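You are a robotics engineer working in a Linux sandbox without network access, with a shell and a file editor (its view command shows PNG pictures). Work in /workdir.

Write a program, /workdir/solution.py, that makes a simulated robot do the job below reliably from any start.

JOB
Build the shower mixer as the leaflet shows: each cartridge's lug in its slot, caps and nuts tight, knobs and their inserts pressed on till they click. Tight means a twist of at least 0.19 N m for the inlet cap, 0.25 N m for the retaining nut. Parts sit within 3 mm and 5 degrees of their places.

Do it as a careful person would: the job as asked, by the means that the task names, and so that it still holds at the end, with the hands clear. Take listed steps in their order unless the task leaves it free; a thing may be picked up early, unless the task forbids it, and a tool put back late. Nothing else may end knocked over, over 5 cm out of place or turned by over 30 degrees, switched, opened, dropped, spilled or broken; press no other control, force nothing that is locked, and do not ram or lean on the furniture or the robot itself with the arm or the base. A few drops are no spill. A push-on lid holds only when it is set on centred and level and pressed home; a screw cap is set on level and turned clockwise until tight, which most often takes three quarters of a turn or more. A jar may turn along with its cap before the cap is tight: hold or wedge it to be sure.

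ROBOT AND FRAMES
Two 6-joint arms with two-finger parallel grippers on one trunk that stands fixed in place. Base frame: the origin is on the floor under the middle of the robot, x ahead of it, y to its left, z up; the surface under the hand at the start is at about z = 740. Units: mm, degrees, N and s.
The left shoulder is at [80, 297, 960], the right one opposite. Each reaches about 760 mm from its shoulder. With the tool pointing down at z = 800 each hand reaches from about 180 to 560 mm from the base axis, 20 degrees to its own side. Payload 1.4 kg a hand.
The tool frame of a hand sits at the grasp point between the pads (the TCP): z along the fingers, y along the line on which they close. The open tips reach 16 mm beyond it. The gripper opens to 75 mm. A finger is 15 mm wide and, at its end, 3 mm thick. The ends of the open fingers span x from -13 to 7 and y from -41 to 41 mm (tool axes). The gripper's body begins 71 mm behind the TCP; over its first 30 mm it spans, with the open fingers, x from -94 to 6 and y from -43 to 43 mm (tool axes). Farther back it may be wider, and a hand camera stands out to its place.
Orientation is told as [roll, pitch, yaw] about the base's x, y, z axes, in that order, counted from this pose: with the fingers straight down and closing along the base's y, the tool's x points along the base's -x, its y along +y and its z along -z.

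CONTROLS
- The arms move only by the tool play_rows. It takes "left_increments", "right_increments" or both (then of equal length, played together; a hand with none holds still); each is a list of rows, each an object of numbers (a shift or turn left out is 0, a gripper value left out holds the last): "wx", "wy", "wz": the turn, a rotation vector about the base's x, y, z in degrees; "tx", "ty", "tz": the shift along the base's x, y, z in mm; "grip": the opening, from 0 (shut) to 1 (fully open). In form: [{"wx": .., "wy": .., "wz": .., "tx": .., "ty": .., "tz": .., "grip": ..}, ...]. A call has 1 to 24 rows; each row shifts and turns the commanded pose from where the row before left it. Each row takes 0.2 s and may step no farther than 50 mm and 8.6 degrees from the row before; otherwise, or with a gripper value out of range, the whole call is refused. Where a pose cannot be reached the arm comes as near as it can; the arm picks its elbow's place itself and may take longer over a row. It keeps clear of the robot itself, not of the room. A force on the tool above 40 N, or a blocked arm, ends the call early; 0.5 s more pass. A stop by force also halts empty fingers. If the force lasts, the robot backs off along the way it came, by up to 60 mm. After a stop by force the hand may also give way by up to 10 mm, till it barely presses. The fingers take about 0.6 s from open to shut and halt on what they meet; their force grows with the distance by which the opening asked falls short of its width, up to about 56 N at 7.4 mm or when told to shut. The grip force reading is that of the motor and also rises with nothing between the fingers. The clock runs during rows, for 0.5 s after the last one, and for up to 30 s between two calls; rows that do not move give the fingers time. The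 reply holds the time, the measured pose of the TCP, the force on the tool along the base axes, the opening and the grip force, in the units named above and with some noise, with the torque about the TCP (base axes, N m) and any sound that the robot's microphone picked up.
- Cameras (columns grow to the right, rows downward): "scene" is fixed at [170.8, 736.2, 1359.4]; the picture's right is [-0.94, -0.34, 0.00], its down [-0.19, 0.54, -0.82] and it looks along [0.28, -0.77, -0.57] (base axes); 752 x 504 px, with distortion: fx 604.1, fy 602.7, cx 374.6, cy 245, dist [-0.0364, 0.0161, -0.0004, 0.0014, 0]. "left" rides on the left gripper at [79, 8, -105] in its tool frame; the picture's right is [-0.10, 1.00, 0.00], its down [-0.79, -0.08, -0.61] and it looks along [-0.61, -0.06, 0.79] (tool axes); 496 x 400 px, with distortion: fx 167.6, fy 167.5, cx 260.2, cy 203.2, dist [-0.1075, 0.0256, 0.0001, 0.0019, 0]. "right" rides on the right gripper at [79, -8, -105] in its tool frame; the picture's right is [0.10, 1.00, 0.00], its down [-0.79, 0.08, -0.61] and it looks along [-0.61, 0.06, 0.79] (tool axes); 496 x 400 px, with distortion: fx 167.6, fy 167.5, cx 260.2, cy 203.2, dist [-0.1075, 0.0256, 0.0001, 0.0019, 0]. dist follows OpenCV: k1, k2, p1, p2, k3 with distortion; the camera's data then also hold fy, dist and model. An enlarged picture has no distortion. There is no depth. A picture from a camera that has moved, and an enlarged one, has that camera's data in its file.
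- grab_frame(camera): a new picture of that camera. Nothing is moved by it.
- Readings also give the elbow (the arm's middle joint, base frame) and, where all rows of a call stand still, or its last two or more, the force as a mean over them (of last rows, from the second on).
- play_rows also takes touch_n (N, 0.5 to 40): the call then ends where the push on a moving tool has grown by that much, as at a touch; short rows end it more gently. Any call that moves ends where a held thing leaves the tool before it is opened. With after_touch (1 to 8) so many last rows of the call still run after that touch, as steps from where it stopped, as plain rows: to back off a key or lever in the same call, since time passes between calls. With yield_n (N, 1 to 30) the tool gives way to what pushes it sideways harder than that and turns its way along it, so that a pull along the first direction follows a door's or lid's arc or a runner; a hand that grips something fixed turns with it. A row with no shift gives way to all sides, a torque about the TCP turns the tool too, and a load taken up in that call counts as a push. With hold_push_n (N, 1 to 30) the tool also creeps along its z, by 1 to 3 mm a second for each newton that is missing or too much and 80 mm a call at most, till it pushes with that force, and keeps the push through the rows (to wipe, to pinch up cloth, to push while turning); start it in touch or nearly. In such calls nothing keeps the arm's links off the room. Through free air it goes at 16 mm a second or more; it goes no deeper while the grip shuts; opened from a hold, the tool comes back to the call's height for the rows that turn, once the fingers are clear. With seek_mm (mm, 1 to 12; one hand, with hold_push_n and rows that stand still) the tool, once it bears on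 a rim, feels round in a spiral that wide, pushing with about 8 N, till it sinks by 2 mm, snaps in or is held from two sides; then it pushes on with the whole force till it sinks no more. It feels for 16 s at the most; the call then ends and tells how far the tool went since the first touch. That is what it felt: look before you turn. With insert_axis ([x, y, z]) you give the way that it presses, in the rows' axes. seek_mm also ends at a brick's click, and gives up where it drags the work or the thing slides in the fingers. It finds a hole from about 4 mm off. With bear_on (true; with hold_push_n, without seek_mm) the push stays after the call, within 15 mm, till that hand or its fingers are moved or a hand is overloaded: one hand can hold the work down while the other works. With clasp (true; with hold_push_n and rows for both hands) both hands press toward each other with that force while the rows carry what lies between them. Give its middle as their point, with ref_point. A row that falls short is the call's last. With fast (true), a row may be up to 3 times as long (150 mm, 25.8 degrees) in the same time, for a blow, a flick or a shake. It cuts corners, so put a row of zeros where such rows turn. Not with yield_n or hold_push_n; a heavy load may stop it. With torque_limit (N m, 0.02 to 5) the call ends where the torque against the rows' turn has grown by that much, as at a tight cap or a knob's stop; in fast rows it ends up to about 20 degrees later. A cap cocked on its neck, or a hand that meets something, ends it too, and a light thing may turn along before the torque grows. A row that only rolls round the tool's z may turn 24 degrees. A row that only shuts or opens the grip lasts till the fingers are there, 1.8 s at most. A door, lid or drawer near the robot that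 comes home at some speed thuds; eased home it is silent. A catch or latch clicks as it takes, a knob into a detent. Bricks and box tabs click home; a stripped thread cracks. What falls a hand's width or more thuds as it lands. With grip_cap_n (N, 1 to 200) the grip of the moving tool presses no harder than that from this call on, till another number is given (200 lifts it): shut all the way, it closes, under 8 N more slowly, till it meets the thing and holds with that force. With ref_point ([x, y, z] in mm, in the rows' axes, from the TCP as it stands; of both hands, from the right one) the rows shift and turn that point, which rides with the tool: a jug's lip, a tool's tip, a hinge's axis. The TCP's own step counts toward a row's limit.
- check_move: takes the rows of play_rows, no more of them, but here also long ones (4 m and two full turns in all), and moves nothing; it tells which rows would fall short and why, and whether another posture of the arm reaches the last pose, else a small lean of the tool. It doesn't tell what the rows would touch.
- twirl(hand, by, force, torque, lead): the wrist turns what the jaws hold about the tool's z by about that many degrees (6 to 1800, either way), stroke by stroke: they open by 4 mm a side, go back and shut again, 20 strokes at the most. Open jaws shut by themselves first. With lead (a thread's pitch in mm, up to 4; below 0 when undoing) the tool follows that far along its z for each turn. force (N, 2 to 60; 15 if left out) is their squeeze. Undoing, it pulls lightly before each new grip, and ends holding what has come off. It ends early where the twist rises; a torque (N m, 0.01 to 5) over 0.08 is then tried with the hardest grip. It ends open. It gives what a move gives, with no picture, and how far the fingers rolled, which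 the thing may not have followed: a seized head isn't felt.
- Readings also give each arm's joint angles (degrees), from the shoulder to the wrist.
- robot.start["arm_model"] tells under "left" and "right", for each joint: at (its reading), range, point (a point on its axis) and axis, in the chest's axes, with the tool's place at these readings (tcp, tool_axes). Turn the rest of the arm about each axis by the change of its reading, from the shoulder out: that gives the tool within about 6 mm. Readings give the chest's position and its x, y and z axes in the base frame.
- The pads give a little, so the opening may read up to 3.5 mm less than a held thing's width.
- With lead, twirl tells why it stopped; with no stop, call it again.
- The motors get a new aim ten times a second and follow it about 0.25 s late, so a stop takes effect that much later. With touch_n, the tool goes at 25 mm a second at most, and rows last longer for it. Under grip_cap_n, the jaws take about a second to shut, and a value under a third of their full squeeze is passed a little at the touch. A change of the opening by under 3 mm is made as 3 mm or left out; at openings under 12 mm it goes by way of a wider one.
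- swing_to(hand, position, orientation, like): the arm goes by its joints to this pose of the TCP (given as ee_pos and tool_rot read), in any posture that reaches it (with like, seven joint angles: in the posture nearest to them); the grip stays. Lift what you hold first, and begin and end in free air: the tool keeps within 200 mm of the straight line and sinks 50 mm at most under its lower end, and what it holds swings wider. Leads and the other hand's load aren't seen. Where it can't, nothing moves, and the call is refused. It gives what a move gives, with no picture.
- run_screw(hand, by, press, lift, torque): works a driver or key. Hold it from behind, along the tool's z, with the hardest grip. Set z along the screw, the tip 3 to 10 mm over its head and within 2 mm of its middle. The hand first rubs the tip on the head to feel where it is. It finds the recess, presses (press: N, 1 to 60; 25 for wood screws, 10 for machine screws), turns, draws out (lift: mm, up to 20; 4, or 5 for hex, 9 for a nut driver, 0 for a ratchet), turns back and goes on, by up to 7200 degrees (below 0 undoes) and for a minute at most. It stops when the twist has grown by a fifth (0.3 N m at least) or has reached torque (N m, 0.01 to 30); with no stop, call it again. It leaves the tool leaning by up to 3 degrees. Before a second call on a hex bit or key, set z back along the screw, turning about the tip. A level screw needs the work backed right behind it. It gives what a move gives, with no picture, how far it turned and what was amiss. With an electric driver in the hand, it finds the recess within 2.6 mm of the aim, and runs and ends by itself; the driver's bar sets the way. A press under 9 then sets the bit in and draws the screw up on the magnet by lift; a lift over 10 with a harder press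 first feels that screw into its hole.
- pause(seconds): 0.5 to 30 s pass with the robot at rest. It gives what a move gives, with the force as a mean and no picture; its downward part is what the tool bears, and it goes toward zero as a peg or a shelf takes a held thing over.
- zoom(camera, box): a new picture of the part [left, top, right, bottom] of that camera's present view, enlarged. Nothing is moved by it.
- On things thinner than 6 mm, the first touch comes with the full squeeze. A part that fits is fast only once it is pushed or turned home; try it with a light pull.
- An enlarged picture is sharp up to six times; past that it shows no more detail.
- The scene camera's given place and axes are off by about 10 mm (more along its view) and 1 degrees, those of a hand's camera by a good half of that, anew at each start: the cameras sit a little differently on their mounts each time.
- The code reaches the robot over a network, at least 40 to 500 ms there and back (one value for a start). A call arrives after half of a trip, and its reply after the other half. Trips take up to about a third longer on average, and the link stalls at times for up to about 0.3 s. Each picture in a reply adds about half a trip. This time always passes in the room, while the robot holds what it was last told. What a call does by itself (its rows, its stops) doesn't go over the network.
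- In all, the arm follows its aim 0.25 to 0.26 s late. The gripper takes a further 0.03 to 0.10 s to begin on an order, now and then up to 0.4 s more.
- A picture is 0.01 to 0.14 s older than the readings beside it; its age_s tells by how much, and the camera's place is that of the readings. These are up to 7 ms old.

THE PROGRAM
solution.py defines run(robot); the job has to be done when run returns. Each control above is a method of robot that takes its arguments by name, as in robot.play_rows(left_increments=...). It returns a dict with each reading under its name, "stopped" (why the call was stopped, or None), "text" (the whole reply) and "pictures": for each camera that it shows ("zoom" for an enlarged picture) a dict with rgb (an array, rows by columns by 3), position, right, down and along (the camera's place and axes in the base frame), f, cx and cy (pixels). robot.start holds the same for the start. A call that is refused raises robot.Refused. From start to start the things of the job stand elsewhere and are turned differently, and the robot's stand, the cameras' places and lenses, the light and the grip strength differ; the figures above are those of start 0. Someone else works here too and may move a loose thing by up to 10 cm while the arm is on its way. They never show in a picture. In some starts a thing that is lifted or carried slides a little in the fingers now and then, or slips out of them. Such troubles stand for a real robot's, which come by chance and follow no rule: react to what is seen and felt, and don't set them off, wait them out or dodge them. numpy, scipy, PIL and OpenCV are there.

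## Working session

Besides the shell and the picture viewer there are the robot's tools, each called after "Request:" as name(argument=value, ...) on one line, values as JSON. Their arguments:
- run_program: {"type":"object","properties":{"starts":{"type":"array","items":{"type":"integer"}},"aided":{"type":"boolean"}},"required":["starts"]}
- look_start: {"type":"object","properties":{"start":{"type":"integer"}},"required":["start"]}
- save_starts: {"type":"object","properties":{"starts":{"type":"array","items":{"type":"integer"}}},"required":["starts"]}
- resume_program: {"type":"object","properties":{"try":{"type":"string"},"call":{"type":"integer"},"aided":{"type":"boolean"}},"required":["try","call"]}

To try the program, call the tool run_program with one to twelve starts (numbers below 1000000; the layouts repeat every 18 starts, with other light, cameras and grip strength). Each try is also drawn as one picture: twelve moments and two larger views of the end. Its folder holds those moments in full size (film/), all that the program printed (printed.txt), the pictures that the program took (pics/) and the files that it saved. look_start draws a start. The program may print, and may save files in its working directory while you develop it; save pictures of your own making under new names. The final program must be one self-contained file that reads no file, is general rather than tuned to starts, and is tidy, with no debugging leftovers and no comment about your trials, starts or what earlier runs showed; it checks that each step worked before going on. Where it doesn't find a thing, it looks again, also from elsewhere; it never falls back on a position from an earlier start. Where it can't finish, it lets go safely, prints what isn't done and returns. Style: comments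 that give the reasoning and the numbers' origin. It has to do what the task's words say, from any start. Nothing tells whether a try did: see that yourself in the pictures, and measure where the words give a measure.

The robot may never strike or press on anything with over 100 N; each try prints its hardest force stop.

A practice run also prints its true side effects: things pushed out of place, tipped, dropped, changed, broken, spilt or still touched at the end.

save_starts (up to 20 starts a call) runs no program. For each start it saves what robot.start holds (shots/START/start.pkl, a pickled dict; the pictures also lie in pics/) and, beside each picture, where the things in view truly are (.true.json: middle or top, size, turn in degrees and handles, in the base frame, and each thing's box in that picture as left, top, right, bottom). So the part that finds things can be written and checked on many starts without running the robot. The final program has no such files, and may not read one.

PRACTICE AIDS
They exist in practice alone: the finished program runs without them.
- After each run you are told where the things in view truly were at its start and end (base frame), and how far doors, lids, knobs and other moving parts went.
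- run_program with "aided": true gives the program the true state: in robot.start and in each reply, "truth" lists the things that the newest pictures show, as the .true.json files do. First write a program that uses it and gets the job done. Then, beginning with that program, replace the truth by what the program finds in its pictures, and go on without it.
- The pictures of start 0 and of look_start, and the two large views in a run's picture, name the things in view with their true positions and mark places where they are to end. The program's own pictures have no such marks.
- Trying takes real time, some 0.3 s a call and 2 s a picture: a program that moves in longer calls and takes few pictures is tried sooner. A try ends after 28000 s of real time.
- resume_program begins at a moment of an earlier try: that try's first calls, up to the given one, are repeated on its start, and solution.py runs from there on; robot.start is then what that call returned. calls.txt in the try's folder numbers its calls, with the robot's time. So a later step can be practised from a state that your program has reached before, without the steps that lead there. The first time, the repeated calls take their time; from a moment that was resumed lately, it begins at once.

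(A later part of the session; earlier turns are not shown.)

```bash
cd /workdir && cat src/01_geometry.py src/02_vision.py
```

```text
import itertools

import cv2
import numpy as np
from scipy.spatial import ConvexHull
from scipy.spatial.transform import Rotation

# ---------------------------------------------------------------------------------------------
# Geometry. Lengths are in mm, angles in degrees.
# ---------------------------------------------------------------------------------------------

EX, EY, EZ = np.eye(3)
TOOL_DOWN = np.diag([-1.0, 1.0, -1.0])      # the tool's axes at roll = pitch = yaw = 0


def unit(v):
    return v / (np.linalg.norm(v, axis=-1, keepdims=True) + 1e-12)


def wrap(angle):
    return (angle + 180.0) % 360.0 - 180.0


def rot(vector):
    """The matrix of a rotation vector."""
    return cv2.Rodrigues(np.radians(np.asarray(vector, float)))[0]


def rot_vector(matrix):
    return Rotation.from_matrix(matrix).as_rotvec(degrees=True)


def rot_between(a, b):
    """The shortest rotation that takes the direction a to b."""
    axis = np.cross(a, b)
    return rot(unit(axis) * np.degrees(np.arctan2(np.linalg.norm(axis), a @ b)))


def tool_axes(yaw, lean):
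    """The tool heading toward `yaw`, its fingers `lean` ahead of straight down, closing level."""
    return rot(yaw * EZ) @ rot(-lean * EY) @ TOOL_DOWN


class Pose:
    """A rigid placement: a @ b chains two, and calling one maps points."""

    def __init__(self, p=(0, 0, 0), R=None):
        self.p = np.array(p, float)
        self.R = np.eye(3) if R is None else R

    def __matmul__(self, other):
        return Pose(self(other.p), self.R @ other.R)

    def __call__(self, points):
        return np.asarray(points, float) @ self.R.T + self.p

    def inverse(self):
        return Pose(-self.p @ self.R, self.R.T)

    def shifted(self, shift):
        return Pose(self.p + shift, self.R)

    def moved(self, twist, pivot=None):
        """Turned by twist[3:] about the pivot (its own origin if none), shifted by twist[:3]."""
        pivot = self.p if pivot is None else pivot
        turn = rot(twist[3:])
        return Pose(pivot + turn @ (self.p - pivot) + twist[:3], turn @ self.R)

    def twist_to(self, other):
        return np.r_[other.p - self.p, rot_vector(other.R @ self.R.T)]


# The arm, from robot.start["arm_model"]: the first axis stands at FOOT, the shoulder lies 20 mm
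# out from it, then come upper arm, forearm, the link to the wrist's centre, and the hand, whose
# TCP lies 43 mm beside the last axis. The elbow reads 13.76 when it is straight.
FOOT = {"left": np.array([60.0, 300.0, 960.0]), "right": np.array([60.0, -300.0, 960.0])}
SHOULDER, UPPER_ARM, FOREARM, WRIST, HAND, HAND_OFFSET = 20.0, 264.0, 252.3, 73.9, 167.0, 43.0
ELBOW_STRAIGHT = 13.76


def arm_angles(side, pose):
    """The six joint angles that put the tool at a base-frame pose; None if it is too far."""
    x, z = pose.R[:, 0], pose.R[:, 2]
    centre = pose.p - HAND * z - HAND_OFFSET * x - FOOT[side]
    azimuth = np.arctan2(centre[1], centre[0])
    out = np.array([np.cos(azimuth), np.sin(azimuth), 0.0])
    pitch = np.arctan2(z @ out, -z[2])
    r = centre @ out - WRIST * np.sin(pitch) - SHOULDER
    h = centre[2] + WRIST * np.cos(pitch)
    cos_bend = (r * r + h * h - UPPER_ARM ** 2 - FOREARM ** 2) / (2 * UPPER_ARM * FOREARM)
    if abs(cos_bend) > 1:
        return None
    bend = np.arccos(cos_bend)
    upper = np.arctan2(r, h) - np.arctan2(FOREARM * np.sin(bend), UPPER_ARM + FOREARM * cos_bend)
    swing = np.arcsin(z[1] * out[0] - z[0] * out[1])
    ahead = np.cos(pitch) * out + np.sin(pitch) * EZ
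    spin = np.arctan2(np.cross(ahead, x) @ z, -ahead @ x)
    angles = np.degrees([azimuth, upper, bend, np.pi - pitch - upper - bend, swing, spin])
    return angles + ELBOW_STRAIGHT * np.array([0, 0, 1, -1, 0, 0])


def arm_chain(side, q):
    """A point on each joint's axis, the axes, and the tool's pose, for the joint angles q."""
    heading = rot(q[0] * EZ)
    across = heading[:, 1]
    slope = q[1] + q[2] - ELBOW_STRAIGHT
    shoulder = FOOT[side] + SHOULDER * heading[:, 0]
    elbow = shoulder + UPPER_ARM * rot(q[1] * across)[:, 2]
    wrist = elbow + FOREARM * rot(slope * across)[:, 2]
    R = rot((slope + q[3] + ELBOW_STRAIGHT - 180) * across) @ heading @ TOOL_DOWN
    centre, fifth = wrist + WRIST * R[:, 2], -R[:, 0]
    R = rot(q[4] * fifth) @ R
    sixth = -R[:, 2]
    R = rot(q[5] * sixth) @ R
    return (np.array([FOOT[side], shoulder, elbow, wrist, centre, centre]),
            np.array([EZ, across, across, across, fifth, sixth]),
            Pose(centre + HAND * R[:, 2] + HAND_OFFSET * R[:, 0], R))


# ---------------------------------------------------------------------------------------------
# Shapes, and laying their edges on a picture.
# ---------------------------------------------------------------------------------------------

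class Shape:
    """Cylinders and convex blocks that hide things, and circles and lines that show as edges."""

    def __init__(self):
        self.cylinders = []     # (foot, axis, radius, height, whether its outline is an edge)
        self.blocks = []        # one row (outward normal, offset) for each face
        self.circles = []       # (centre, axis, radius)
        self.lines = []         # (from, to)

    def lathe(self, steps, marks=(), at=(0, 0, 0), axis=EZ, edges=True):
        """Adds a turned piece: steps are (radius, from, to), marks further circles (radius, at)."""
        at = np.array(at, float)
        self.cylinders += [(at + low * axis, axis, r, high - low, edges) for r, low, high in steps]
        if edges:
            rims = {(r, z) for r, low, high in steps for z in (low, high)}
            self.circles += [(at + z * axis, axis, r) for r, z in sorted(rims) + list(marks)]
        return self

    def block(self, corners):
        self.blocks.append(np.unique(np.round(ConvexHull(corners).equations, 6), axis=0))
        return self

    def box(self, low, high, edges=True):
        corners = np.array(list(itertools.product(*zip(low, high))), float)
        if edges:
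            self.lines += [(corners[i], corners[i | bit])
                           for i in range(8) for bit in (1, 2, 4) if not i & bit]
        return self.block(corners)

    def add(self, other, pose=Pose(), edges=True):
        R = pose.R
        self.cylinders += [(pose(c), R @ a, r, h, e and edges) for c, a, r, h, e in other.cylinders]
        for faces in other.blocks:
            normals = faces[:, :3] @ R.T
            self.blocks.append(np.c_[normals, faces[:, 3] - normals @ pose.p])
        if edges:
            self.circles += [(pose(c), R @ a, r) for c, a, r in other.circles]
            self.lines += [(pose(a), pose(b)) for a, b in other.lines]
        return self

    def _spans(self, start, step, grow):
        """For each solid, grown by `grow`: where the lines start + t * step enter and leave it."""
        for foot, axis, radius, height, _ in self.cylinders:
            offset = start - foot
            z, dz = offset @ axis, step @ axis + 1e-9
            a = (step * step).sum(-1) - dz * dz + 1e-6
            b = (offset * step).sum(-1) - z * dz
            disc = b * b - a * ((offset * offset).sum(-1) - z * z - (radius + grow) ** 2)
            root = np.sqrt(np.maximum(disc, 0))
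            t0, t1 = (-grow - z) / dz, (height + grow - z) / dz
            yield (np.maximum((-b - root) / a, np.minimum(t0, t1)),
                   np.minimum((-b + root) / a, np.maximum(t0, t1)))
        for faces in self.blocks:
            rate = step @ faces[:, :3].T + 1e-9
            t = (grow - faces[:, 3] - start @ faces[:, :3].T) / rate
            yield np.where(rate < 0, t, -np.inf).max(-1), np.where(rate > 0, t, np.inf).min(-1)

    def hides(self, points, eye, grow=-0.25):
        """Which points the shape hides from the eye. It shrinks a little to spare its own edges."""
        hidden = np.zeros(len(points), bool)
        for enter, leave in self._spans(points, eye - points, grow):
            hidden |= np.maximum(enter, 0) < np.minimum(leave, 1)
        return hidden

    def distance(self, points):
        """How far each point lies outside the shape."""
        nearest = np.full(len(points), 1e3)
        for foot, axis, radius, height, _ in self.cylinders:
            offset = points - foot
            z = offset @ axis
            beside = np.sqrt(np.maximum((offset * offset).sum(1) - z * z, 0)) - radius
            beyond = np.maximum(-z, z - height)
            outside = np.hypot(np.maximum(beside, 0), np.maximum(beyond, 0))
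            nearest = np.minimum(nearest, outside + np.minimum(np.maximum(beside, beyond), 0))
        for faces in self.blocks:
            nearest = np.minimum(nearest, (points @ faces[:, :3].T + faces[:, 3]).max(1))
        return nearest

    def edges(self, eye, gap):
        """Points about `gap` apart on the edges that the eye sees, and the edges' directions."""
        points, tangents, lines = [], [], list(self.lines)
        for foot, axis, radius, height, outlined in self.cylinders:
            if outlined:
                toward = eye - foot - ((eye - foot) @ axis) * axis
                cos = min(radius / np.linalg.norm(toward), 1.0)
                beside = np.sqrt(1 - cos * cos) * np.cross(axis, unit(toward))
                for sign in (1, -1):
                    start = foot + radius * (cos * unit(toward) + sign * beside)
                    lines.append((start, start + height * axis))
        for centre, axis, radius in self.circles:
            count = max(16, int(2 * np.pi * radius / gap))
            angle = np.arange(count)[:, None] * 2 * np.pi / count
            u = unit(np.cross(axis, EY if abs(axis[1]) < 0.9 else EX))
            v = np.cross(axis, u)
            points.append(centre + radius * (np.cos(angle) * u + np.sin(angle) * v))
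            tangents.append(np.cos(angle) * v - np.sin(angle) * u)
        for start, end in lines:
            count = max(1, int(np.linalg.norm(end - start) / gap))
            points.append(start + (np.arange(count)[:, None] + 0.5) / count * (end - start))
            tangents.append(np.tile(unit(end - start), (count, 1)))
        points, tangents = np.vstack(points), np.vstack(tangents)
        seen = ~self.hides(points, eye)
        return points[seen], tangents[seen]


class Picture:
    """An enlarged picture (so without distortion). The camera's axes: right, down, along."""

    def __init__(self, data, camera):
        self.rgb = np.asarray(data["rgb"], np.float32)
        self.f, self.centre = data["f"], np.array([data["cx"], data["cy"]])
        self.size = np.array(self.rgb.shape[1::-1])
        self.camera = camera
        self._cache = {}

    def pixels(self, points):
        local = (np.asarray(points, float) - self.camera.p) @ self.camera.R
        return self.centre + self.f * local[..., :2] / np.maximum(local[..., 2:], 1.0)

    def rays(self, pixels):
        flat = (np.asarray(pixels, float) - self.centre) / self.f
        return unit(np.concatenate([flat, np.ones_like(flat[..., :1])], -1) @ self.camera.R.T)

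    def shows(self, points, margin=3):
        uv = self.pixels(points)
        ahead = (np.asarray(points, float) - self.camera.p) @ self.camera.R[:, 2] > 20
        return ahead & np.all((uv > margin) & (uv < self.size - 1 - margin), axis=-1)

    def normals(self, points, tangents):
        """Where edge points fall in the picture, and the directions across the edges there."""
        uv = self.pixels(points)
        along = unit(self.pixels(points + 0.1 * tangents) - uv)
        return uv, np.stack([-along[..., 1], along[..., 0]], -1)

    @staticmethod
    def sample(image, uv):
        grid = np.asarray(uv, np.float32).reshape(-1, uv.shape[-2], 2)
        values = cv2.remap(image, grid, None, cv2.INTER_LINEAR, borderMode=cv2.BORDER_REPLICATE)
        return values.reshape(uv.shape[:-1] + image.shape[2:])

    def colours(self, points):
        return self.sample(self.rgb, self.pixels(points))

    def gradients(self, blur):
        """Colour gradients. Taking the root evens out the grain between light and dark."""
        if blur not in self._cache:
            smooth = cv2.GaussianBlur(np.sqrt(self.rgb + 8), (0, 0), blur)
            self._cache[blur] = [cv2.Sobel(smooth, -1, *d, scale=1 / 8) for d in ((1, 0), (0, 1))]
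        return self._cache[blur]

    def nearest_edges(self, uv, normals, spread):
        """How far along each normal the likeliest edge lies, and how sure that is (0 to 1)."""
        step = max(0.5, spread / 3)
        offsets = np.arange(-9, 10) * step
        along = np.stack([-normals[:, 1], normals[:, 0]], 1)[:, None]
        across = normals[:, None]
        at = uv[:, None] + offsets[:, None] * across
        gx, gy = (sum(self.sample(g, at + k * along) for k in (-1.5, 0, 1.5)) / 3
                  for g in self.gradients(0.8 if spread < 2.5 else 1.5))
        power = np.maximum(np.linalg.norm(gx * across[..., :1] + gy * across[..., 1:], axis=2)
                           - np.linalg.norm(gx * along[..., :1] + gy * along[..., 1:], axis=2), 0)
        before, here, after = power[:, :-2], power[:, 1:-1], power[:, 2:]
        where = offsets[1:-1] + step * np.clip(
            0.5 * (before - after) / np.minimum(before - 2 * here + after, -1e-6), -0.5, 0.5)
        clear = here ** 2 / (here ** 2 + GRAIN ** 2) * np.sqrt(np.minimum(here / (6 * GRAIN), 1))
        weight = clear * ((here >= before) & (here > after)) * np.exp(-0.5 * (where / spread) ** 2)
        total = weight.sum(1)
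        return (weight * where).sum(1) / (total + 1e-9), total / (total + 0.25)

    def edge_maps(self):
        """For eight directions: how clearly an edge runs across that direction at each pixel."""
        if "maps" not in self._cache:
            gx, gy = self.gradients(1.0)
            maps = []
            for angle in np.arange(8) * np.pi / 8:
                c, s = float(np.cos(angle)), float(np.sin(angle))
                power = np.maximum(np.linalg.norm(gx * c + gy * s, axis=2)
                                   - 1.5 * np.linalg.norm(gy * c - gx * s, axis=2), 0)
                maps.append(cv2.GaussianBlur(power / (power + GRAIN), (0, 0), 1.2))
            self._cache["maps"] = np.array(maps)
        return self._cache["maps"]

    def shift_scores(self, uv, normals, reach):
        """How well the edge points lie on edges when all are shifted by up to `reach` pixels."""
        maps = np.pad(self.edge_maps(), ((0, 0), (reach, reach), (reach, reach)))
        bins = np.round(np.arctan2(normals[:, 1], normals[:, 0]) * 8 / np.pi).astype(int) % 8
        scores = np.zeros((2 * reach + 1, 2 * reach + 1), np.float32)
        for b, (x, y) in zip(bins, np.round(uv).astype(int)):
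            scores += maps[b, y:y + 2 * reach + 1, x:x + 2 * reach + 1]
        return scores / len(uv)


GRAIN = 0.12    # the gradient that the cameras' grain and the wood's figure reach on their own


class Fit:
    """Lays a shape's edges on pictures, starting from a pose with a known covariance.

    The covariance is that of a twist about `pivot`. `cover` is a shape, in the pictures' frame,
    behind which edges are ignored. Gives pose, twist, information (the inverse covariance that
    the pictures alone yield), count (of edge points) and support (the share found on an edge).
    """

    def __init__(self, pictures, shape, pose, covariance, pivot, cover=None):
        self.pictures, self.shape, self.start = pictures, shape, pose
        self.pivot, self.cover = pivot, cover or Shape()
        self.covariance, self.prior = covariance, np.linalg.inv(covariance)
        self.twist, self.information = np.zeros(6), np.zeros((6, 6))
        self.support, self.count = 0.0, 0

    @property
    def pose(self):
        return self.start.moved(self.twist, self.pivot)

    def _edges(self, picture, gap):
        """The shape's visible edge points, `gap` pixels apart, in its own frame."""
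        pose, eye = self.pose, picture.camera.p
        scale = np.linalg.norm(self.pivot - eye) / picture.f
        points, tangents = self.shape.edges(pose.inverse()(eye), gap * scale)
        keep = picture.shows(pose(points))
        keep[keep] = ~self.cover.hides(pose(points[keep]), eye, 1.0)
        return points[keep], tangents[keep]

    def _slopes(self, picture, points):
        """How the points' pixels change with the twist."""
        arm = points - self.pivot - self.twist[:3]
        moves = [np.tile(e, (len(points), 1)) for e in np.eye(3)]
        moves += [np.radians(np.cross(e, arm)) for e in np.eye(3)]
        uv = picture.pixels(points)
        return np.stack([(picture.pixels(points + 0.01 * m) - uv) / 0.01 for m in moves], -1)

    def search(self, tries=1):
        """Slides the edges over the first picture, for an error too large for refine.

        With several tries it also varies what a slide cannot mend, such as distance and roll.
        """
        picture = self.pictures[0]
        points, tangents = self._edges(picture, 5)
        if len(points) < 10:
            return self
        slopes = self._slopes(picture, self.pose(points))
        slide = slopes.mean(0)
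        spread = slide @ self.covariance @ slide.T
        gain = self.covariance @ slide.T @ np.linalg.inv(spread)
        reach = int(np.clip(3 * np.sqrt(np.linalg.eigvalsh(spread)[-1]), 4, 120))
        shifts = np.stack(np.meshgrid(*[np.arange(-reach, reach + 1)] * 2), -1)
        unlikely = np.einsum("...i,ij,...j", shifts, np.linalg.inv(spread), shifts)
        values, vectors = np.linalg.eigh(self.covariance - gain @ slide @ self.covariance)
        root = vectors * np.sqrt(np.maximum(values, 0))
        modes = root @ np.linalg.svd((slopes - slide).reshape(-1, 6) @ root, False)[2][:2].T
        steps = np.linspace(-2, 2, tries) if tries > 1 else [0]
        best = -np.inf
        for amounts in itertools.product(steps, steps):
            twist = modes @ amounts
            pose = self.start.moved(twist, self.pivot)
            seen = picture.shows(pose(points))
            if seen.sum() < 10:
                continue
            scores = picture.shift_scores(
                *picture.normals(pose(points[seen]), tangents[seen] @ pose.R.T), reach)
            # The penalty only breaks ties: three standard deviations cost about a twentieth.
            scores = scores * seen.mean() - 0.005 * (unlikely + np.dot(amounts, amounts))
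            if scores.max() > best:
                best = scores.max()
                self.twist = twist + gain @ shifts.reshape(-1, 2)[scores.argmax()]
        return self

    def refine(self, spreads=(4, 2.5, 1.6, 1.1)):
        """Pulls each edge point to the nearest edge, within a shrinking spread of pixels."""
        for spread in spreads:
            edges = [self._edges(picture, 3) for picture in self.pictures]
            self.count = sum(len(points) for points, _ in edges)
            if self.count < 10:
                self.support = 0.0
                return self
            for _ in range(4):
                rows, misses, weights, pose = [], [], [], self.pose
                for picture, (points, tangents) in zip(self.pictures, edges):
                    if len(points):
                        uv, normals = picture.normals(pose(points), tangents @ pose.R.T)
                        miss, weight = picture.nearest_edges(uv, normals, spread)
                        slopes = self._slopes(picture, pose(points))
                        rows.append(np.einsum("ni,nij->nj", normals, slopes))
                        misses.append(miss)
                        weights.append(weight)
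                rows, miss, weight = map(np.concatenate, (rows, misses, weights))
                # Neighbouring points share their errors (chamfers, highlights), so together
                # they count as no more than 60 measurements of 0.7 pixels each.
                trust = weight * min(1.0, 60 / (weight.sum() + 1e-9)) / 0.7 ** 2
                self.information = rows.T @ (rows * trust[:, None])
                self.twist = self.twist + np.linalg.solve(
                    self.information + self.prior,
                    rows.T @ (trust * miss) - self.prior @ self.twist)
            self.support = weight.mean()
        return self


def spread_of(shift, turn):
    """The covariance of a twist with these standard deviations along and about x, y and z."""
    return np.diag(np.r_[np.broadcast_to(shift, 3), np.broadcast_to(turn, 3)].astype(float) ** 2)
```

```bash
cd /workdir && cat dev/kin.py dev/mot.py dev/mk.sh dev/base.py dev/mont.py; cat tmp/t8.py; cat dev/e5.py; ls shots/0 shots/0/pics; cat shots/0/pics/*scene*.true.json | head -c 2500
```

```text
import numpy as np
from scipy.spatial.transform import Rotation as Rot
R0 = np.diag([-1., 1., -1.])
def rv(v): return Rot.from_rotvec(np.radians(v)).as_matrix()
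def rlog(R): return np.degrees(Rot.from_matrix(R).as_rotvec())
def from_rpy(rpy): return Rot.from_euler('xyz', rpy, degrees=True).as_matrix() @ R0
def to_rpy(R): return Rot.from_matrix(R @ R0).as_euler('xyz', degrees=True)
def tool_R(yaw, lean, roll=0.): return from_rpy([roll, -lean, yaw])
BASE = {'left': np.array([60., 300., 960.]), 'right': np.array([60., -300., 960.])}
L1, L2, L3, L4, OFF, SH = 264., 252.3, 73.9, 167.0, 43.0, 20.
def ik(hand, p, R):
    """azimuth, upper-arm tilt from vertical, elbow bend, wrist pitch reading, J5 dev, J6; None if out of reach"""
    z, x = R[:, 2], R[:, 0]
    W = p - L4 * z - OFF * x - BASE[hand]
    az = np.arctan2(W[1], W[0]); e = np.array([np.cos(az), np.sin(az), 0]); n = np.array([-e[1], e[0], 0])
    j5 = np.arcsin(z @ n)
    th = np.arctan2(z @ e, -z[2])
    r = W @ e - L3 * np.sin(th) - SH; h = W[2] + L3 * np.cos(th)
    d = np.hypot(r, h)
    c = (d * d - L1 * L1 - L2 * L2) / (2 * L1 * L2)
    if c > 1: return None
    bend = np.arccos(c)
    a = np.arctan2(r, h) - np.arctan2(L2 * np.sin(bend), L1 + L2 * np.cos(bend))
    j4 = np.degrees(np.pi - th - a - bend) - 13.76
    f = np.array([np.cos(th) * e[0], np.cos(th) * e[1], np.sin(th)])
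    j6 = np.arctan2(np.cross(f, -x) @ -z, f @ -x)
    return np.array([np.degrees(az), np.degrees(a), np.degrees(bend) + 13.76, j4, np.degrees(j5), np.degrees(j6)])
def joints(hand, q):
    """points on and directions of the six axes, and the tool pose, for angles as ik gives them"""
    az, a, el, j4, j5, j6 = q
    Rz = rv([0, 0, az]); n = Rz[:, 1]; b = BASE[hand]
    p2 = b + SH * Rz[:, 0]; p3 = p2 + L1 * rv(n * a)[:, 2]; a2 = a + el - 13.76; p4 = p3 + L2 * rv(n * a2)[:, 2]
    R = rv(n * (a2 + j4 + 13.76 - 180)) @ Rz @ R0; W = p4 + L3 * R[:, 2]; a5 = -R[:, 0]
    R = rv(a5 * j5) @ R; a6 = -R[:, 2]; R = rv(a6 * j6) @ R
    return np.array([b, p2, p3, p4, W, W]), np.array([[0, 0, 1.], n, n, n, a5, a6]), W + L4 * R[:, 2] + OFF * R[:, 0], R
import pickle, cv2, time
LOG = open('log.txt', 'w')
def log(*a):
    print(*[np.round(x, 2).tolist() if isinstance(x, (np.ndarray, float)) else x for x in a], file=LOG, flush=True)
class Arm:
    def __init__(s, robot, hand):
        s.robot, s.hand = robot, hand
        s.read(robot.start); s.cp, s.cR = s.p.copy(), s.R.copy()
    def read(s, r):
        h = s.hand; s.r = r
        if h + '_ee_pos' not in r: r = s.robot.play_rows(**{h + '_increments': [{}]})
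        s.p = np.array(r[h + '_ee_pos']); s.R = from_rpy(r[h + '_tool_rot'])
        s.F = np.array(r[h + '_wrist_force']); s.T = np.array(r[h + '_torque']); s.w = r[h + '_width']; s.gf = r[h + '_gripper_force']; s.q = np.array(r[h + '_joint angles'])
    def play(s, rows, **kw):
        r = s.robot.play_rows(**{s.hand + '_increments': rows}, **kw); s.read(r)
        if r['stopped']: log('STOP', r['stopped']); s.cp, s.cR = s.p.copy(), s.R.copy()
        return r
    def rows(s, p, R, step=40., turn=8.):
        d = p - s.cp; w = rlog(R @ s.cR.T)
        n = max(1, int(np.ceil(max(np.linalg.norm(d) / step, np.linalg.norm(w) / turn))))
        s.cp, s.cR = np.array(p, float), R.copy()
        return [dict(zip(('tx', 'ty', 'tz', 'wx', 'wy', 'wz'), map(float, np.r_[d, w] / n)))] * n
    def go(s, p, R=None, step=40., turn=8., tail=1, **kw):
        rows = s.rows(np.array(p, float), s.cR if R is None else R, step, turn) + [{}] * tail
        while rows:
            r = s.play(rows[:24], **kw); rows = rows[24:]
            if r['stopped']: break
        return r
    def settle(s, p, R, n=3, tol=0.7):
        p = np.array(p, float); s.go(p, R)
        for i in range(n):
            e = p - s.p; w = rlog(R @ s.R.T)
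            if np.linalg.norm(e) < tol and np.linalg.norm(w) < 0.5: break
            s.go(s.cp + e, rv(w) @ s.cR)
    def grip(s, g, **kw): return s.play([{'grip': float(g)}], **kw)
SHOTS = []
def shot(robot, cam, box=None, **extra):
    r = robot.zoom(camera=cam, box=[int(round(b)) for b in box]) if box is not None else robot.grab_frame(camera=cam)
    p = dict(r['pictures']['zoom' if box is not None else cam]); p['truth'] = r.get('truth'); p['cam'] = cam; p['box'] = box; p.update(extra)
    SHOTS.append(p); pickle.dump(SHOTS, open('shots.pkl', 'wb'))
    return p
def project(c, P):
    d = np.atleast_2d(P) - c['position']; z = d @ c['along']; x = d @ c['right'] / z; y = d @ c['down'] / z
    if 'dist' in c:
        k1, k2, p1, p2, k3 = c['dist']; r2 = x * x + y * y; g = 1 + k1 * r2 + k2 * r2 * r2 + k3 * r2 ** 3
        x, y = x * g + 2 * p1 * x * y + p2 * (r2 + 2 * x * x), y * g + p1 * (r2 + 2 * y * y) + 2 * p2 * x * y
    return np.stack([c['cx'] + c['f'] * x, c['cy'] + c.get('fy', c['f']) * y], 1)
def zbox(c, P, k):
    u = project(c, np.array(P, float))[0]; H, W = c['rgb'].shape[:2]; w, h = W / k / 2, H / k / 2
    u = np.clip(u, [w, h], [W - w, H - h]); return [u[0] - w, u[1] - h, u[0] + w, u[1] + h]
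#!/bin/bash
# joins the given pieces into solution.py
cd /workdir; cat "$@" > solution.py; python3 -m py_compile solution.py && echo built
import pickle, sys, cv2, numpy as np, json, time
sys.path.insert(0,'/workdir/dev'); from mont import mont
exec(open('/workdir/dev/kin.py').read()); _src=open('/workdir/dev/mot.py').read(); exec(_src[_src.index('def project'):])
np.set_printoptions(precision=2, suppress=True, linewidth=200)
def moved(c,x):
    R=rv(x[3:6]); d=dict(c); d['position']=c['position']+x[:3]
    for k in ('right','down','along'): d[k]=R@c[k]
    return d
import sys, cv2, numpy as np
def mont(ims, cols, out, h=None):
    if h: ims=[cv2.resize(i,(int(round(i.shape[1]*h/i.shape[0])),h),interpolation=cv2.INTER_AREA) for i in ims]
    H=max(i.shape[0] for i in ims); W=max(i.shape[1] for i in ims)
    rows=(len(ims)+cols-1)//cols; m=np.zeros((rows*H,cols*W,3),np.uint8)
    for k,i in enumerate(ims): m[k//cols*H:k//cols*H+i.shape[0],k%cols*W:k%cols*W+i.shape[1]]=i
    cv2.imwrite(out,m)
if __name__=='__main__':
    # mont.py out cols height files...
    ims=[cv2.imread(f) for f in sys.argv[4:]]
    ims=[cv2.rotate(i,cv2.ROTATE_180) if i.shape[1]==496 else i for i in ims]
    mont(ims,int(sys.argv[2]),sys.argv[1],int(sys.argv[3]) or None)
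exec(open('dev/base.py').read())
from scipy.optimize import least_squares
D,X,V=pickle.load(open('tmp/b0.pkl','rb'))
v=V[4]; q=ik('left',v['p'],v['R']); print(joints('left',q)[2]-v['p'], rlog(joints('left',q)[3]@v['R'].T))
def model(v,th):
    q=ik(v['cam'],v['p'],v['R']); P,A,p,R=joints(v['cam'],q)
    ms=[((P[1]+P[2])/2,1.0,1),((P[2]+P[3])/2,1.0,2),(P[3],.4,3),(P[4],.4,4),(P[4]+70*R[:,2],.7,5)]
    tau=np.array([sum(np.cross(c-P[j],[0,0,-9.81e-3*m])@A[j] for c,m,k in ms if k>=j) for j in range(6)])
    dq=th[:6]+th[6:12]*tau
    _,_,p2,R2=joints(v['cam'],q+dq); dR=R2@R.T
    c=p2+dR@(v['position']-p)+R2@th[12:15]; dR=rv(R2@th[15:18])@dR
    c=BASE[v['cam']]+rv(th[21:24])@(c-BASE[v['cam']])+th[18:21]; dR=rv(th[21:24])@dR
    return np.r_[c-v['position'],rlog(dR)]
for hand in ('left','right'):
  for name,sig in (('off+mount',[2]*6+[1e-4]*6+[5]*3+[1]*3+[1e-4]*6),('+sag',[2]*6+[1]*6+[5]*3+[1]*3+[1e-4]*6),('+base',[2]*6+[1]*6+[5]*3+[1]*3+[5]*3+[1]*3)):
    ix=[i for i,v in enumerate(V) if v['cam']==hand]; sig=np.array(sig)
    f=lambda th: np.r_[np.concatenate([(model(V[i],th*sig)-X[i])/[.7,.7,.7,.2,.2,.2] for i in ix]),th]
    s=least_squares(f,np.zeros(24),loss='cauchy'); r=np.array([model(V[i],s.x*sig)-X[i] for i in ix])
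    print(hand,name,(s.x*sig),'\n   med',np.median(abs(r),0))
    if name=='+base': print(r)
def qof(A): return ik(A.hand, A.p, A.R)
def qrows(A, qs):
    rows = []
    for q in qs:
        _, _, p, R = joints(A.hand, q); rows += A.rows(p, R, 45, 8.4)
    return rows
def run(robot):
    rng = np.random.default_rng(0)
    A = Arm(robot, 'left'); R = tool_R(-25, 30); p0 = np.array([540., 100, 900])
    A.go(p0, R)
    q0 = ik('left', p0, R); s = np.sign(ik('left', p0 - [0, 0, 5], R) - q0 + 1e-3); log('signs', s)
    for mode in ('plain', 'return', 'dither'):
        for k in range(5):
            tgt = p0 + rng.uniform(-3, 3, 3); qt = ik('left', tgt, R); out = []
            qc = ik('left', A.cp, A.cR) + qt - qof(A)
            for it in range(4):
                if mode == 'plain': qs = [qc]
                elif mode == 'return':
                    a = s * np.array([.8, 1.5, 1.5, 1.5, 1.5, 1.5]); qs = [qc - a, qc - a, qc - a / 2, qc]
                else:
                    a = s * np.array([.5, 1., 1., 1., 1., 1.]); qs = [qc + a * f for f in (-1, -1, .8, .8, -.6, -.6, .45, .45, -.3, -.3, .15, 0)]
                A.play(qrows(A, qs) + [{}, {}])
                out.append(np.round(A.p - tgt, 1).tolist()); lag = qc - qof(A)
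                qc = qc + (qt - qof(A))
            log(mode, out, 'lag', lag)
    # what the command is after a stop by touch
    A.settle((430, 140, 790), tool_R(0, 0), 1); A.grip(0.1)
    log('before', A.p, A.cp, A.F)
    r = A.play([{'tz': -10}] * 6, touch_n=4); log(r['text'])
    r = A.play([{}] * 3); log(A.p, A.F)
    r = A.play([{'tz': -3}, {}, {}]); log('-3', A.p, A.F)
    r = A.play([{'tz': -3}, {}, {}]); log('-6', A.p, A.F)
    r = A.play([{'tz': -6}, {}, {}]); log('-12', A.p, A.F)
    r = A.play([{'tz': -6}, {}, {}]); log('-18', A.p, A.F)
    r = A.play([{'tz': 19}, {'tz': 19}, {}, {}]); log('+20', A.p, A.F)
shots/0:
pics
start.pkl

shots/0/pics:
000_left.json
000_left.png
000_left.true.json
000_right.json
000_right.png
000_right.true.json
000_scene.json
000_scene.png
000_scene.true.json
{"time_s": 0.0, "things": [{"name": "check valve", "centre": [393.0, 251.0, 748.0], "size": [16.0, 16.0, 15.0], "yaw": -77.0, "tilt": 0, "foot_top_z": [740.0, 755.0], "box": [342, 389, 355, 405]}, {"name": "inlet filter", "centre": [314.0, 142.0, 747.0], "size": [16.0, 16.0, 14.0], "yaw": 10.0, "tilt": 0, "foot_top_z": [740.0, 754.0], "box": [425, 349, 437, 363]}, {"name": "check valve", "centre": [501.0, -183.0, 748.0], "size": [16.0, 16.0, 15.0], "yaw": 107.0, "tilt": 0, "foot_top_z": [740.0, 755.0]}, {"name": "inlet filter", "centre": [382.0, -52.0, 747.0], "size": [16.0, 16.0, 14.0], "yaw": -11.0, "tilt": 0, "foot_top_z": [740.0, 754.0], "box": [421, 262, 427, 273]}, {"name": "thermostatic cartridge", "centre": [360.0, 203.0, 780.0], "size": [26.0, 29.0, 80.0], "yaw": -5.0, "tilt": 0, "foot_top_z": [740.0, 820.0], "box": [375, 336, 395, 389]}, {"name": "trim sleeve", "centre": [585.0, 321.0, 761.0], "size": [47.0, 47.0, 42.0], "yaw": -146.0, "tilt": 0, "foot_top_z": [740.0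, 782.0], "box": [168, 367, 212, 417]}, {"name": "diverter cartridge", "centre": [639.0, 24.0, 774.0], "size": [26.0, 29.0, 68.0], "yaw": 0.0, "tilt": 0, "foot_top_z": [740.0, 808.0], "box": [255, 232, 272, 271]}, {"name": "trim sleeve", "centre": [640.0, -227.0, 761.0], "size": [47.0, 47.0, 42.0], "yaw": -32.0, "tilt": 0, "foot_top_z": [740.0, 782.0], "box": [312, 172, 328, 202]}, {"name": "temperature stop ring", "centre": [632.0, 219.0, 745.0], "size": [23.0, 23.0, 11.0], "yaw": 90.0, "tilt": 0, "foot_top_z": [740.0, 751.0], "box": [196, 332, 214, 348]}, {"name": "face plate", "centre": [450.0, 52.0, 744.0], "size": [232.0, 60.0, 9.0], "yaw": 90.0, "tilt": 0, "foot_top_z": [740.0, 749.0], "box": [314, 270, 387, 353]}, {"name": "inlet cap", "centre": [353.0, -111.0, 750.0], "size": [30.0, 30.0, 20.0], "yaw": -145.0, "tilt": 0, "foot_top_z": [740.0, 760.0], "box": [442, 241, 458, 259]}, {"name": "inlet cap", "centre": [370.0, -6.0, 750.0], "size": [30.0, 30.0, 20.0], "yaw": -165.0, "tilt": 0, "foot_top_z": [740.0, 760.0], "box": [421, 273, 432, 294]}, {"name": "retaining nut", "centre": [566.0, 241.0, 746.0], "size": [38.0, 38.0, 13.0], "yaw": -91.0, "tilt": 0, "foot_top_z": [740.0, 753.0], "box": [221, 347, 251, 374]}, {"name": "temperature knob", "centre": [469.0, 274.0, 756.0], "size": [42.0, 42.0, 32.0], "yaw": 125.0, "tilt": 0, "foot_top_z": [740.0, 772.0], "box": [269, 370, 304, 412]}, {"name": "knob insert", "centre": [370.0, 306.0, 748.0], "size": [26.0, 26.0, 16.0], "yaw": 1
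```

View /workdir/start0/pics/000_scene.png

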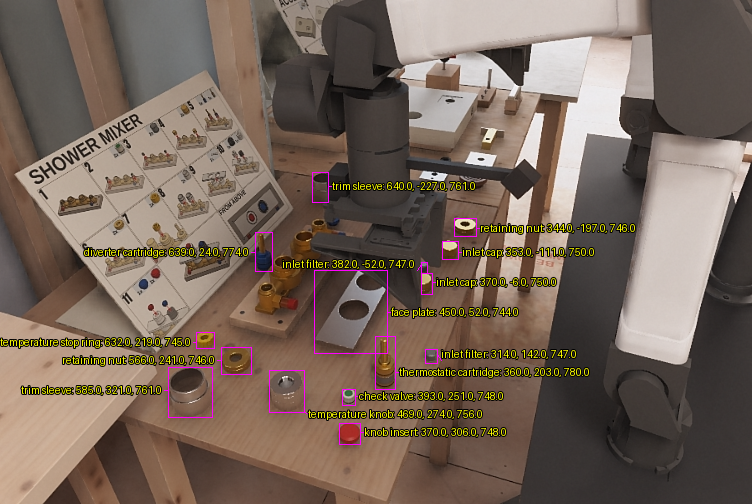

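```bash
cd /workdir && ls runs/*/pics | head -150; cat tmp/t7.py; cat tmp/t10.py
```

```text
runs/002_start0/pics:
000_left.json
000_left.png
000_right.json
000_right.png
000_scene.json
000_scene.png
001_zoom.json
001_zoom.png
002_zoom.json
002_zoom.png
003_zoom.json
003_zoom.png
004_zoom.json
004_zoom.png
005_zoom.json
005_zoom.png
006_zoom.json
006_zoom.png
007_zoom.json
007_zoom.png
008_zoom.json
008_zoom.png
009_zoom.json
009_zoom.png
010_zoom.json
010_zoom.png

runs/003_start7/pics:
000_left.json
000_left.png
000_right.json
000_right.png
000_scene.json
000_scene.png

runs/004_start0/pics:
000_left.json
000_left.png
000_right.json
000_right.png
000_scene.json
000_scene.png
067_left.json
067_left.png

runs/005_start0/pics:
000_left.json
000_left.png
000_right.json
000_right.png
000_scene.json
000_scene.png
005_left.json
005_left.png
006_zoom.json
006_zoom.png
012_left.json
012_left.png
013_zoom.json
013_zoom.png
019_left.json
019_left.png
020_zoom.json
020_zoom.png
026_left.json
026_left.png
027_zoom.json
027_zoom.png
033_left.json
033_left.png
034_zoom.json
034_zoom.png
036_zoom.json
036_zoom.png
037_zoom.json
037_zoom.png
039_zoom.json
039_zoom.png

runs/006_start1/pics:
000_left.json
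000_left.png
000_right.json
000_right.png
000_scene.json
000_scene.png
003_scene.json
003_scene.png

runs/007_start1/pics:
000_left.json
000_left.png
000_right.json
000_right.png
000_scene.json
000_scene.png
003_scene.json
003_scene.png
004_zoom.json
004_zoom.png
005_zoom.json
005_zoom.png
006_zoom.json
006_zoom.png
007_zoom.json
007_zoom.png
008_zoom.json
008_zoom.png
009_zoom.json
009_zoom.png
010_zoom.json
010_zoom.png
011_zoom.json
011_zoom.png
012_zoom.json
012_zoom.png
013_zoom.json
013_zoom.png
014_zoom.json
014_zoom.png
015_zoom.json
015_zoom.png
016_zoom.json
016_zoom.png
017_zoom.json
017_zoom.png
018_zoom.json
018_zoom.png
019_zoom.json
019_zoom.png

runs/008_start0/pics:
000_left.json
000_left.png
000_right.json
000_right.png
000_scene.json
000_scene.png
003_left.json
003_left.png
004_zoom.json
004_zoom.png
008_left.json
008_left.png
009_zoom.json
009_zoom.png
012_left.json
012_left.png
013_zoom.json
exec(open('dev/bundle.py').read())
S=pickle.load(open('runs/008_start0/shots.pkl','rb'))
T={}
for s in S:
    for t in s['truth']: T[(t['name'],tuple(t['centre']))]=t
loose=Shape()
for t in T.values():
    if t['name'] in PARTS: loose.lathe((*t['centre'][:2],740),*PARTS[t['name']])
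views=[]
for s in S:
    if s['box'] is None: views.append([s])
    else: views[-1].append(s)
D=dict(X=571.7,Y=39.3,yaw=.3,yi=94,zi=55,ri=11.3,rb=8.7,zi2=48,ri2=13.5,ys=37.2,zs=64,rs=16,rsb=13.5,zs2=57,rs2=18.7,zs3=48,rs3=24.5,zs4=25,xr=-46,xr2=-37,zr=35.7,rr=9,bx0=-45.7,bx1=50,by=136,bz=15.4,rt=11,zt=35.7)
keys=list(D)
def world(d,P): return P@rv([0,0,d['yaw']]).T+[d['X'],d['Y'],740]
def local(d,P): return (P-[d['X'],d['Y'],740])@rv([0,0,d['yaw']])
def samples(d,pic,x):
    c=moved(pic,x); gap=4*np.linalg.norm(c['position']-[570,40,790])/c['f']; b=body(d); eye=local(d,c['position']); P,Tn=b.edges(eye,gap)
    P2,T2=loose.edges(c['position'],gap); Pw=np.vstack([world(d,P),P2]); Tw=np.vstack([Tn@rv([0,0,d['yaw']]).T,T2])
    ok=inside(c,Pw); ok[ok]=~(occl(d).hides(local(d,Pw[ok]),eye)|loose.hides(Pw[ok],c['position'])|finger_hidden(pic,to_nominal(pic,x,Pw[ok])))
    return c,Pw,Tw,ok,b.counts,len(P),eye
X=np.array([[22,5,-7,2.5,2.1,1.9] if v[0]['cam']=='left' else [8,-2.7,5.2,-3.1,.44,.48] for v in views],float)
for v in views:
    for p in v: gradients(p); gradients(p,1.5)
for j,v in enumerate(views):
    c,Pw,Tw,ok,*_=samples(D,v[0],X[j]); uv,n=observe(c,Pw[ok],Tw[ok]); sh,sc=best_shift(c,uv,n,14,1)
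    X[j,3:]=rlog(rv(np.degrees((-sh[0]*c['down']+sh[1]*c['right'])/c['f']))@rv(X[j,3:]))
for it,sig in enumerate([3,3,3,3,2,2,2,2,2,1.5,1.5,1.5,1.5,1.5,1.5,1.2,1.2,1.2,1.2,1.2]):
    nd=len(keys); N=nd+6*len(views); A=np.zeros((N,N)); bb=np.zeros(N); sc=[]
    for j,v in enumerate(views):
        for pic in v:
            if it<3 and pic['box'] is not None: continue
            c,Pw,Tw,ok,cnt,nb,eye=samples(D,pic,X[j])
            if ok.sum()<10: continue
            uv,n=observe(c,Pw[ok],Tw[ok]); off,w=nearest_edges(c,uv,n,sig*(2 if pic['f']>500 else 1)); J=np.zeros((ok.sum(),nd+6))
            if pic['box'] is None: w=w*0.3
            else: sc.append(w.mean())
            for k in range(6):
                x=X[j].copy(); x[k]+=.01; J[:,nd+k]=((project(moved(pic,x),Pw[ok])-uv)*n).sum(1)/.01
            if it>=7:
                for k,key in enumerate(keys):
                    d=dict(D); d[key]+=.01; Q=Pw.copy(); Q[:nb]=world(d,body(d).edges(eye,1,cnt)[0]); J[:,k]=((project(c,Q[ok])-uv)*n).sum(1)/.01
            ix=np.r_[np.arange(nd),nd+6*j+np.arange(6)]; A[np.ix_(ix,ix)]+=J.T@(J*w[:,None]); bb[ix]+=J.T@(w*off)
    dx=1.4*np.linalg.solve(A+np.eye(N)*2,bb)
    for k,key in enumerate(keys): D[key]+=dx[k]
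    X+=dx[nd:].reshape(-1,6)
print({k:round(float(v),2) for k,v in D.items()}); print(np.round(sc,2))
pickle.dump((D,X,[{k:v[0][k] for k in ('cam','p','R','q','position','right','down','along')} for v in views]),open('tmp/b0.pkl','wb'))
ims=[]
for j,k in ((4,2),(4,4),(1,1),(18,1)):
    c,Pw,Tw,ok,*_=samples(D,views[j][k],X[j]); ims.append(draw(c,Pw[ok]))
mont(ims,2,'tmp/a.png')
for j,v in enumerate(views): print(v[0]['cam'][0],X[j],v[0]['q'])
exec(open('dev/bundle.py').read())
from scipy.optimize import least_squares
S=pickle.load(open('runs/009_start2/shots.pkl','rb'))
Z=[s for s in S if s['box'] is not None and s['cam']!='scene']
def tool_cam(s):
    c={k:v for k,v in s.items()}; c['position']=(s['position']-s['p'])@s['R']
    for k in ('right','down','along'): c[k]=s[k]@s['R']
    return c
Z=[tool_cam(s) for s in Z]
print([z['position'] for z in Z[:2]])
D=dict(ya=1.5,yk=7,zk=-5,yb=24,zb=-40,xb=7,xt=-2,xf=-40,yf=1.5,yt=0)
keys=list(D)
def outline(d,w):
    s=Shape()
    for g in (1,-1):
        pts=np.array([(d['xb'],d['yb'],d['zb']),(7,d['yk'],d['zk']),(7,d['ya'],16),(7,d['yt'],16),(d['xt'],d['yt'],16),(d['xf'],d['yf'],-30)],float); pts[:,1]=g*(pts[:,1]+w/2)
        s.lines+=[(pts[i],pts[i+1]) for i in range(5) if w>10 or i<3]
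    return s
picks={0:[(101,291),(396,271)],2:[(666-496,288),(829-496,277)],1:[(77,665-394),(383,691-394)],3:[(638-496,671-394),(809-496,686-394)]}
X=np.zeros((2,6))
for h in (0,1):
    def f(x):
        r=[]
        for i in (h,h+2):
            c=moved(Z[i],x); H,W=c['rgb'].shape[:2]
            for g,u in zip((1,-1),picks[i]): r+=list(project(c,np.array([7,g*(Z[i]['w']/2+1),16]))[0]-[W-1-u[0],H-1-u[1]])
        return np.r_[r,x/[6,6,6,.5,.5,.5]]
    X[h]=least_squares(f,np.zeros(6)).x
print(X)
for it,sig in enumerate([8]*6+[4]*6+[2]*8+[1.2]*8):
    nd=len(keys); N=nd+12; A=np.zeros((N,N)); bb=np.zeros(N)
    for i,pic in enumerate(Z[:6]):
        h=i%2; c=moved(pic,X[h]); o=outline(D,pic['w']); P,T=o.edges(c['position'],.5); ok=inside(c,P); gradients(pic); gradients(pic,1.5)
        uv,n=observe(c,P[ok],T[ok]); off,w=nearest_edges(c,uv,n,sig,soft=.4); J=np.zeros((ok.sum(),N))
        for k in range(6):
            x=X[h].copy(); x[k]+=.01; J[:,nd+6*h+k]=((project(moved(pic,x),P[ok])-uv)*n).sum(1)/.01
        for k,key in enumerate(keys):
            d=dict(D); d[key]+=.01; J[:,k]=((project(c,outline(d,pic['w']).edges(c['position'],1,o.counts)[0][ok])-uv)*n).sum(1)/.01
        A+=J.T@(J*w[:,None]); bb+=J.T@(w*off)
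    pr=np.r_[np.zeros(nd),np.tile([.1,.1,.1,30,30,30],2)]; pass
    dx=np.linalg.solve(A+np.diag(pr)+np.eye(N)*1,bb-pr*np.r_[np.zeros(nd),X.ravel()])
    for k,key in enumerate(keys): D[key]+=dx[k]
    X+=dx[nd:].reshape(2,6)
print({k:round(float(v),2) for k,v in D.items()}); print(X)
mont([draw(moved(Z[i],X[i%2]),outline(D,Z[i]['w']).edges(Z[i]['position'],1.5)[0],k=1,gain=1.5) for i in (0,4,6,1,5,7)],3,'tmp/a.png')
```

```bash
cd /workdir && python3 dev/mont.py tmp/a.png 3 0 runs/002_start0/pics/00[1-6]_zoom.png && python3 -c "
import cv2; print(cv2.imread('tmp/a.png').shape)"
```

```text
(1006, 2256, 3)
```

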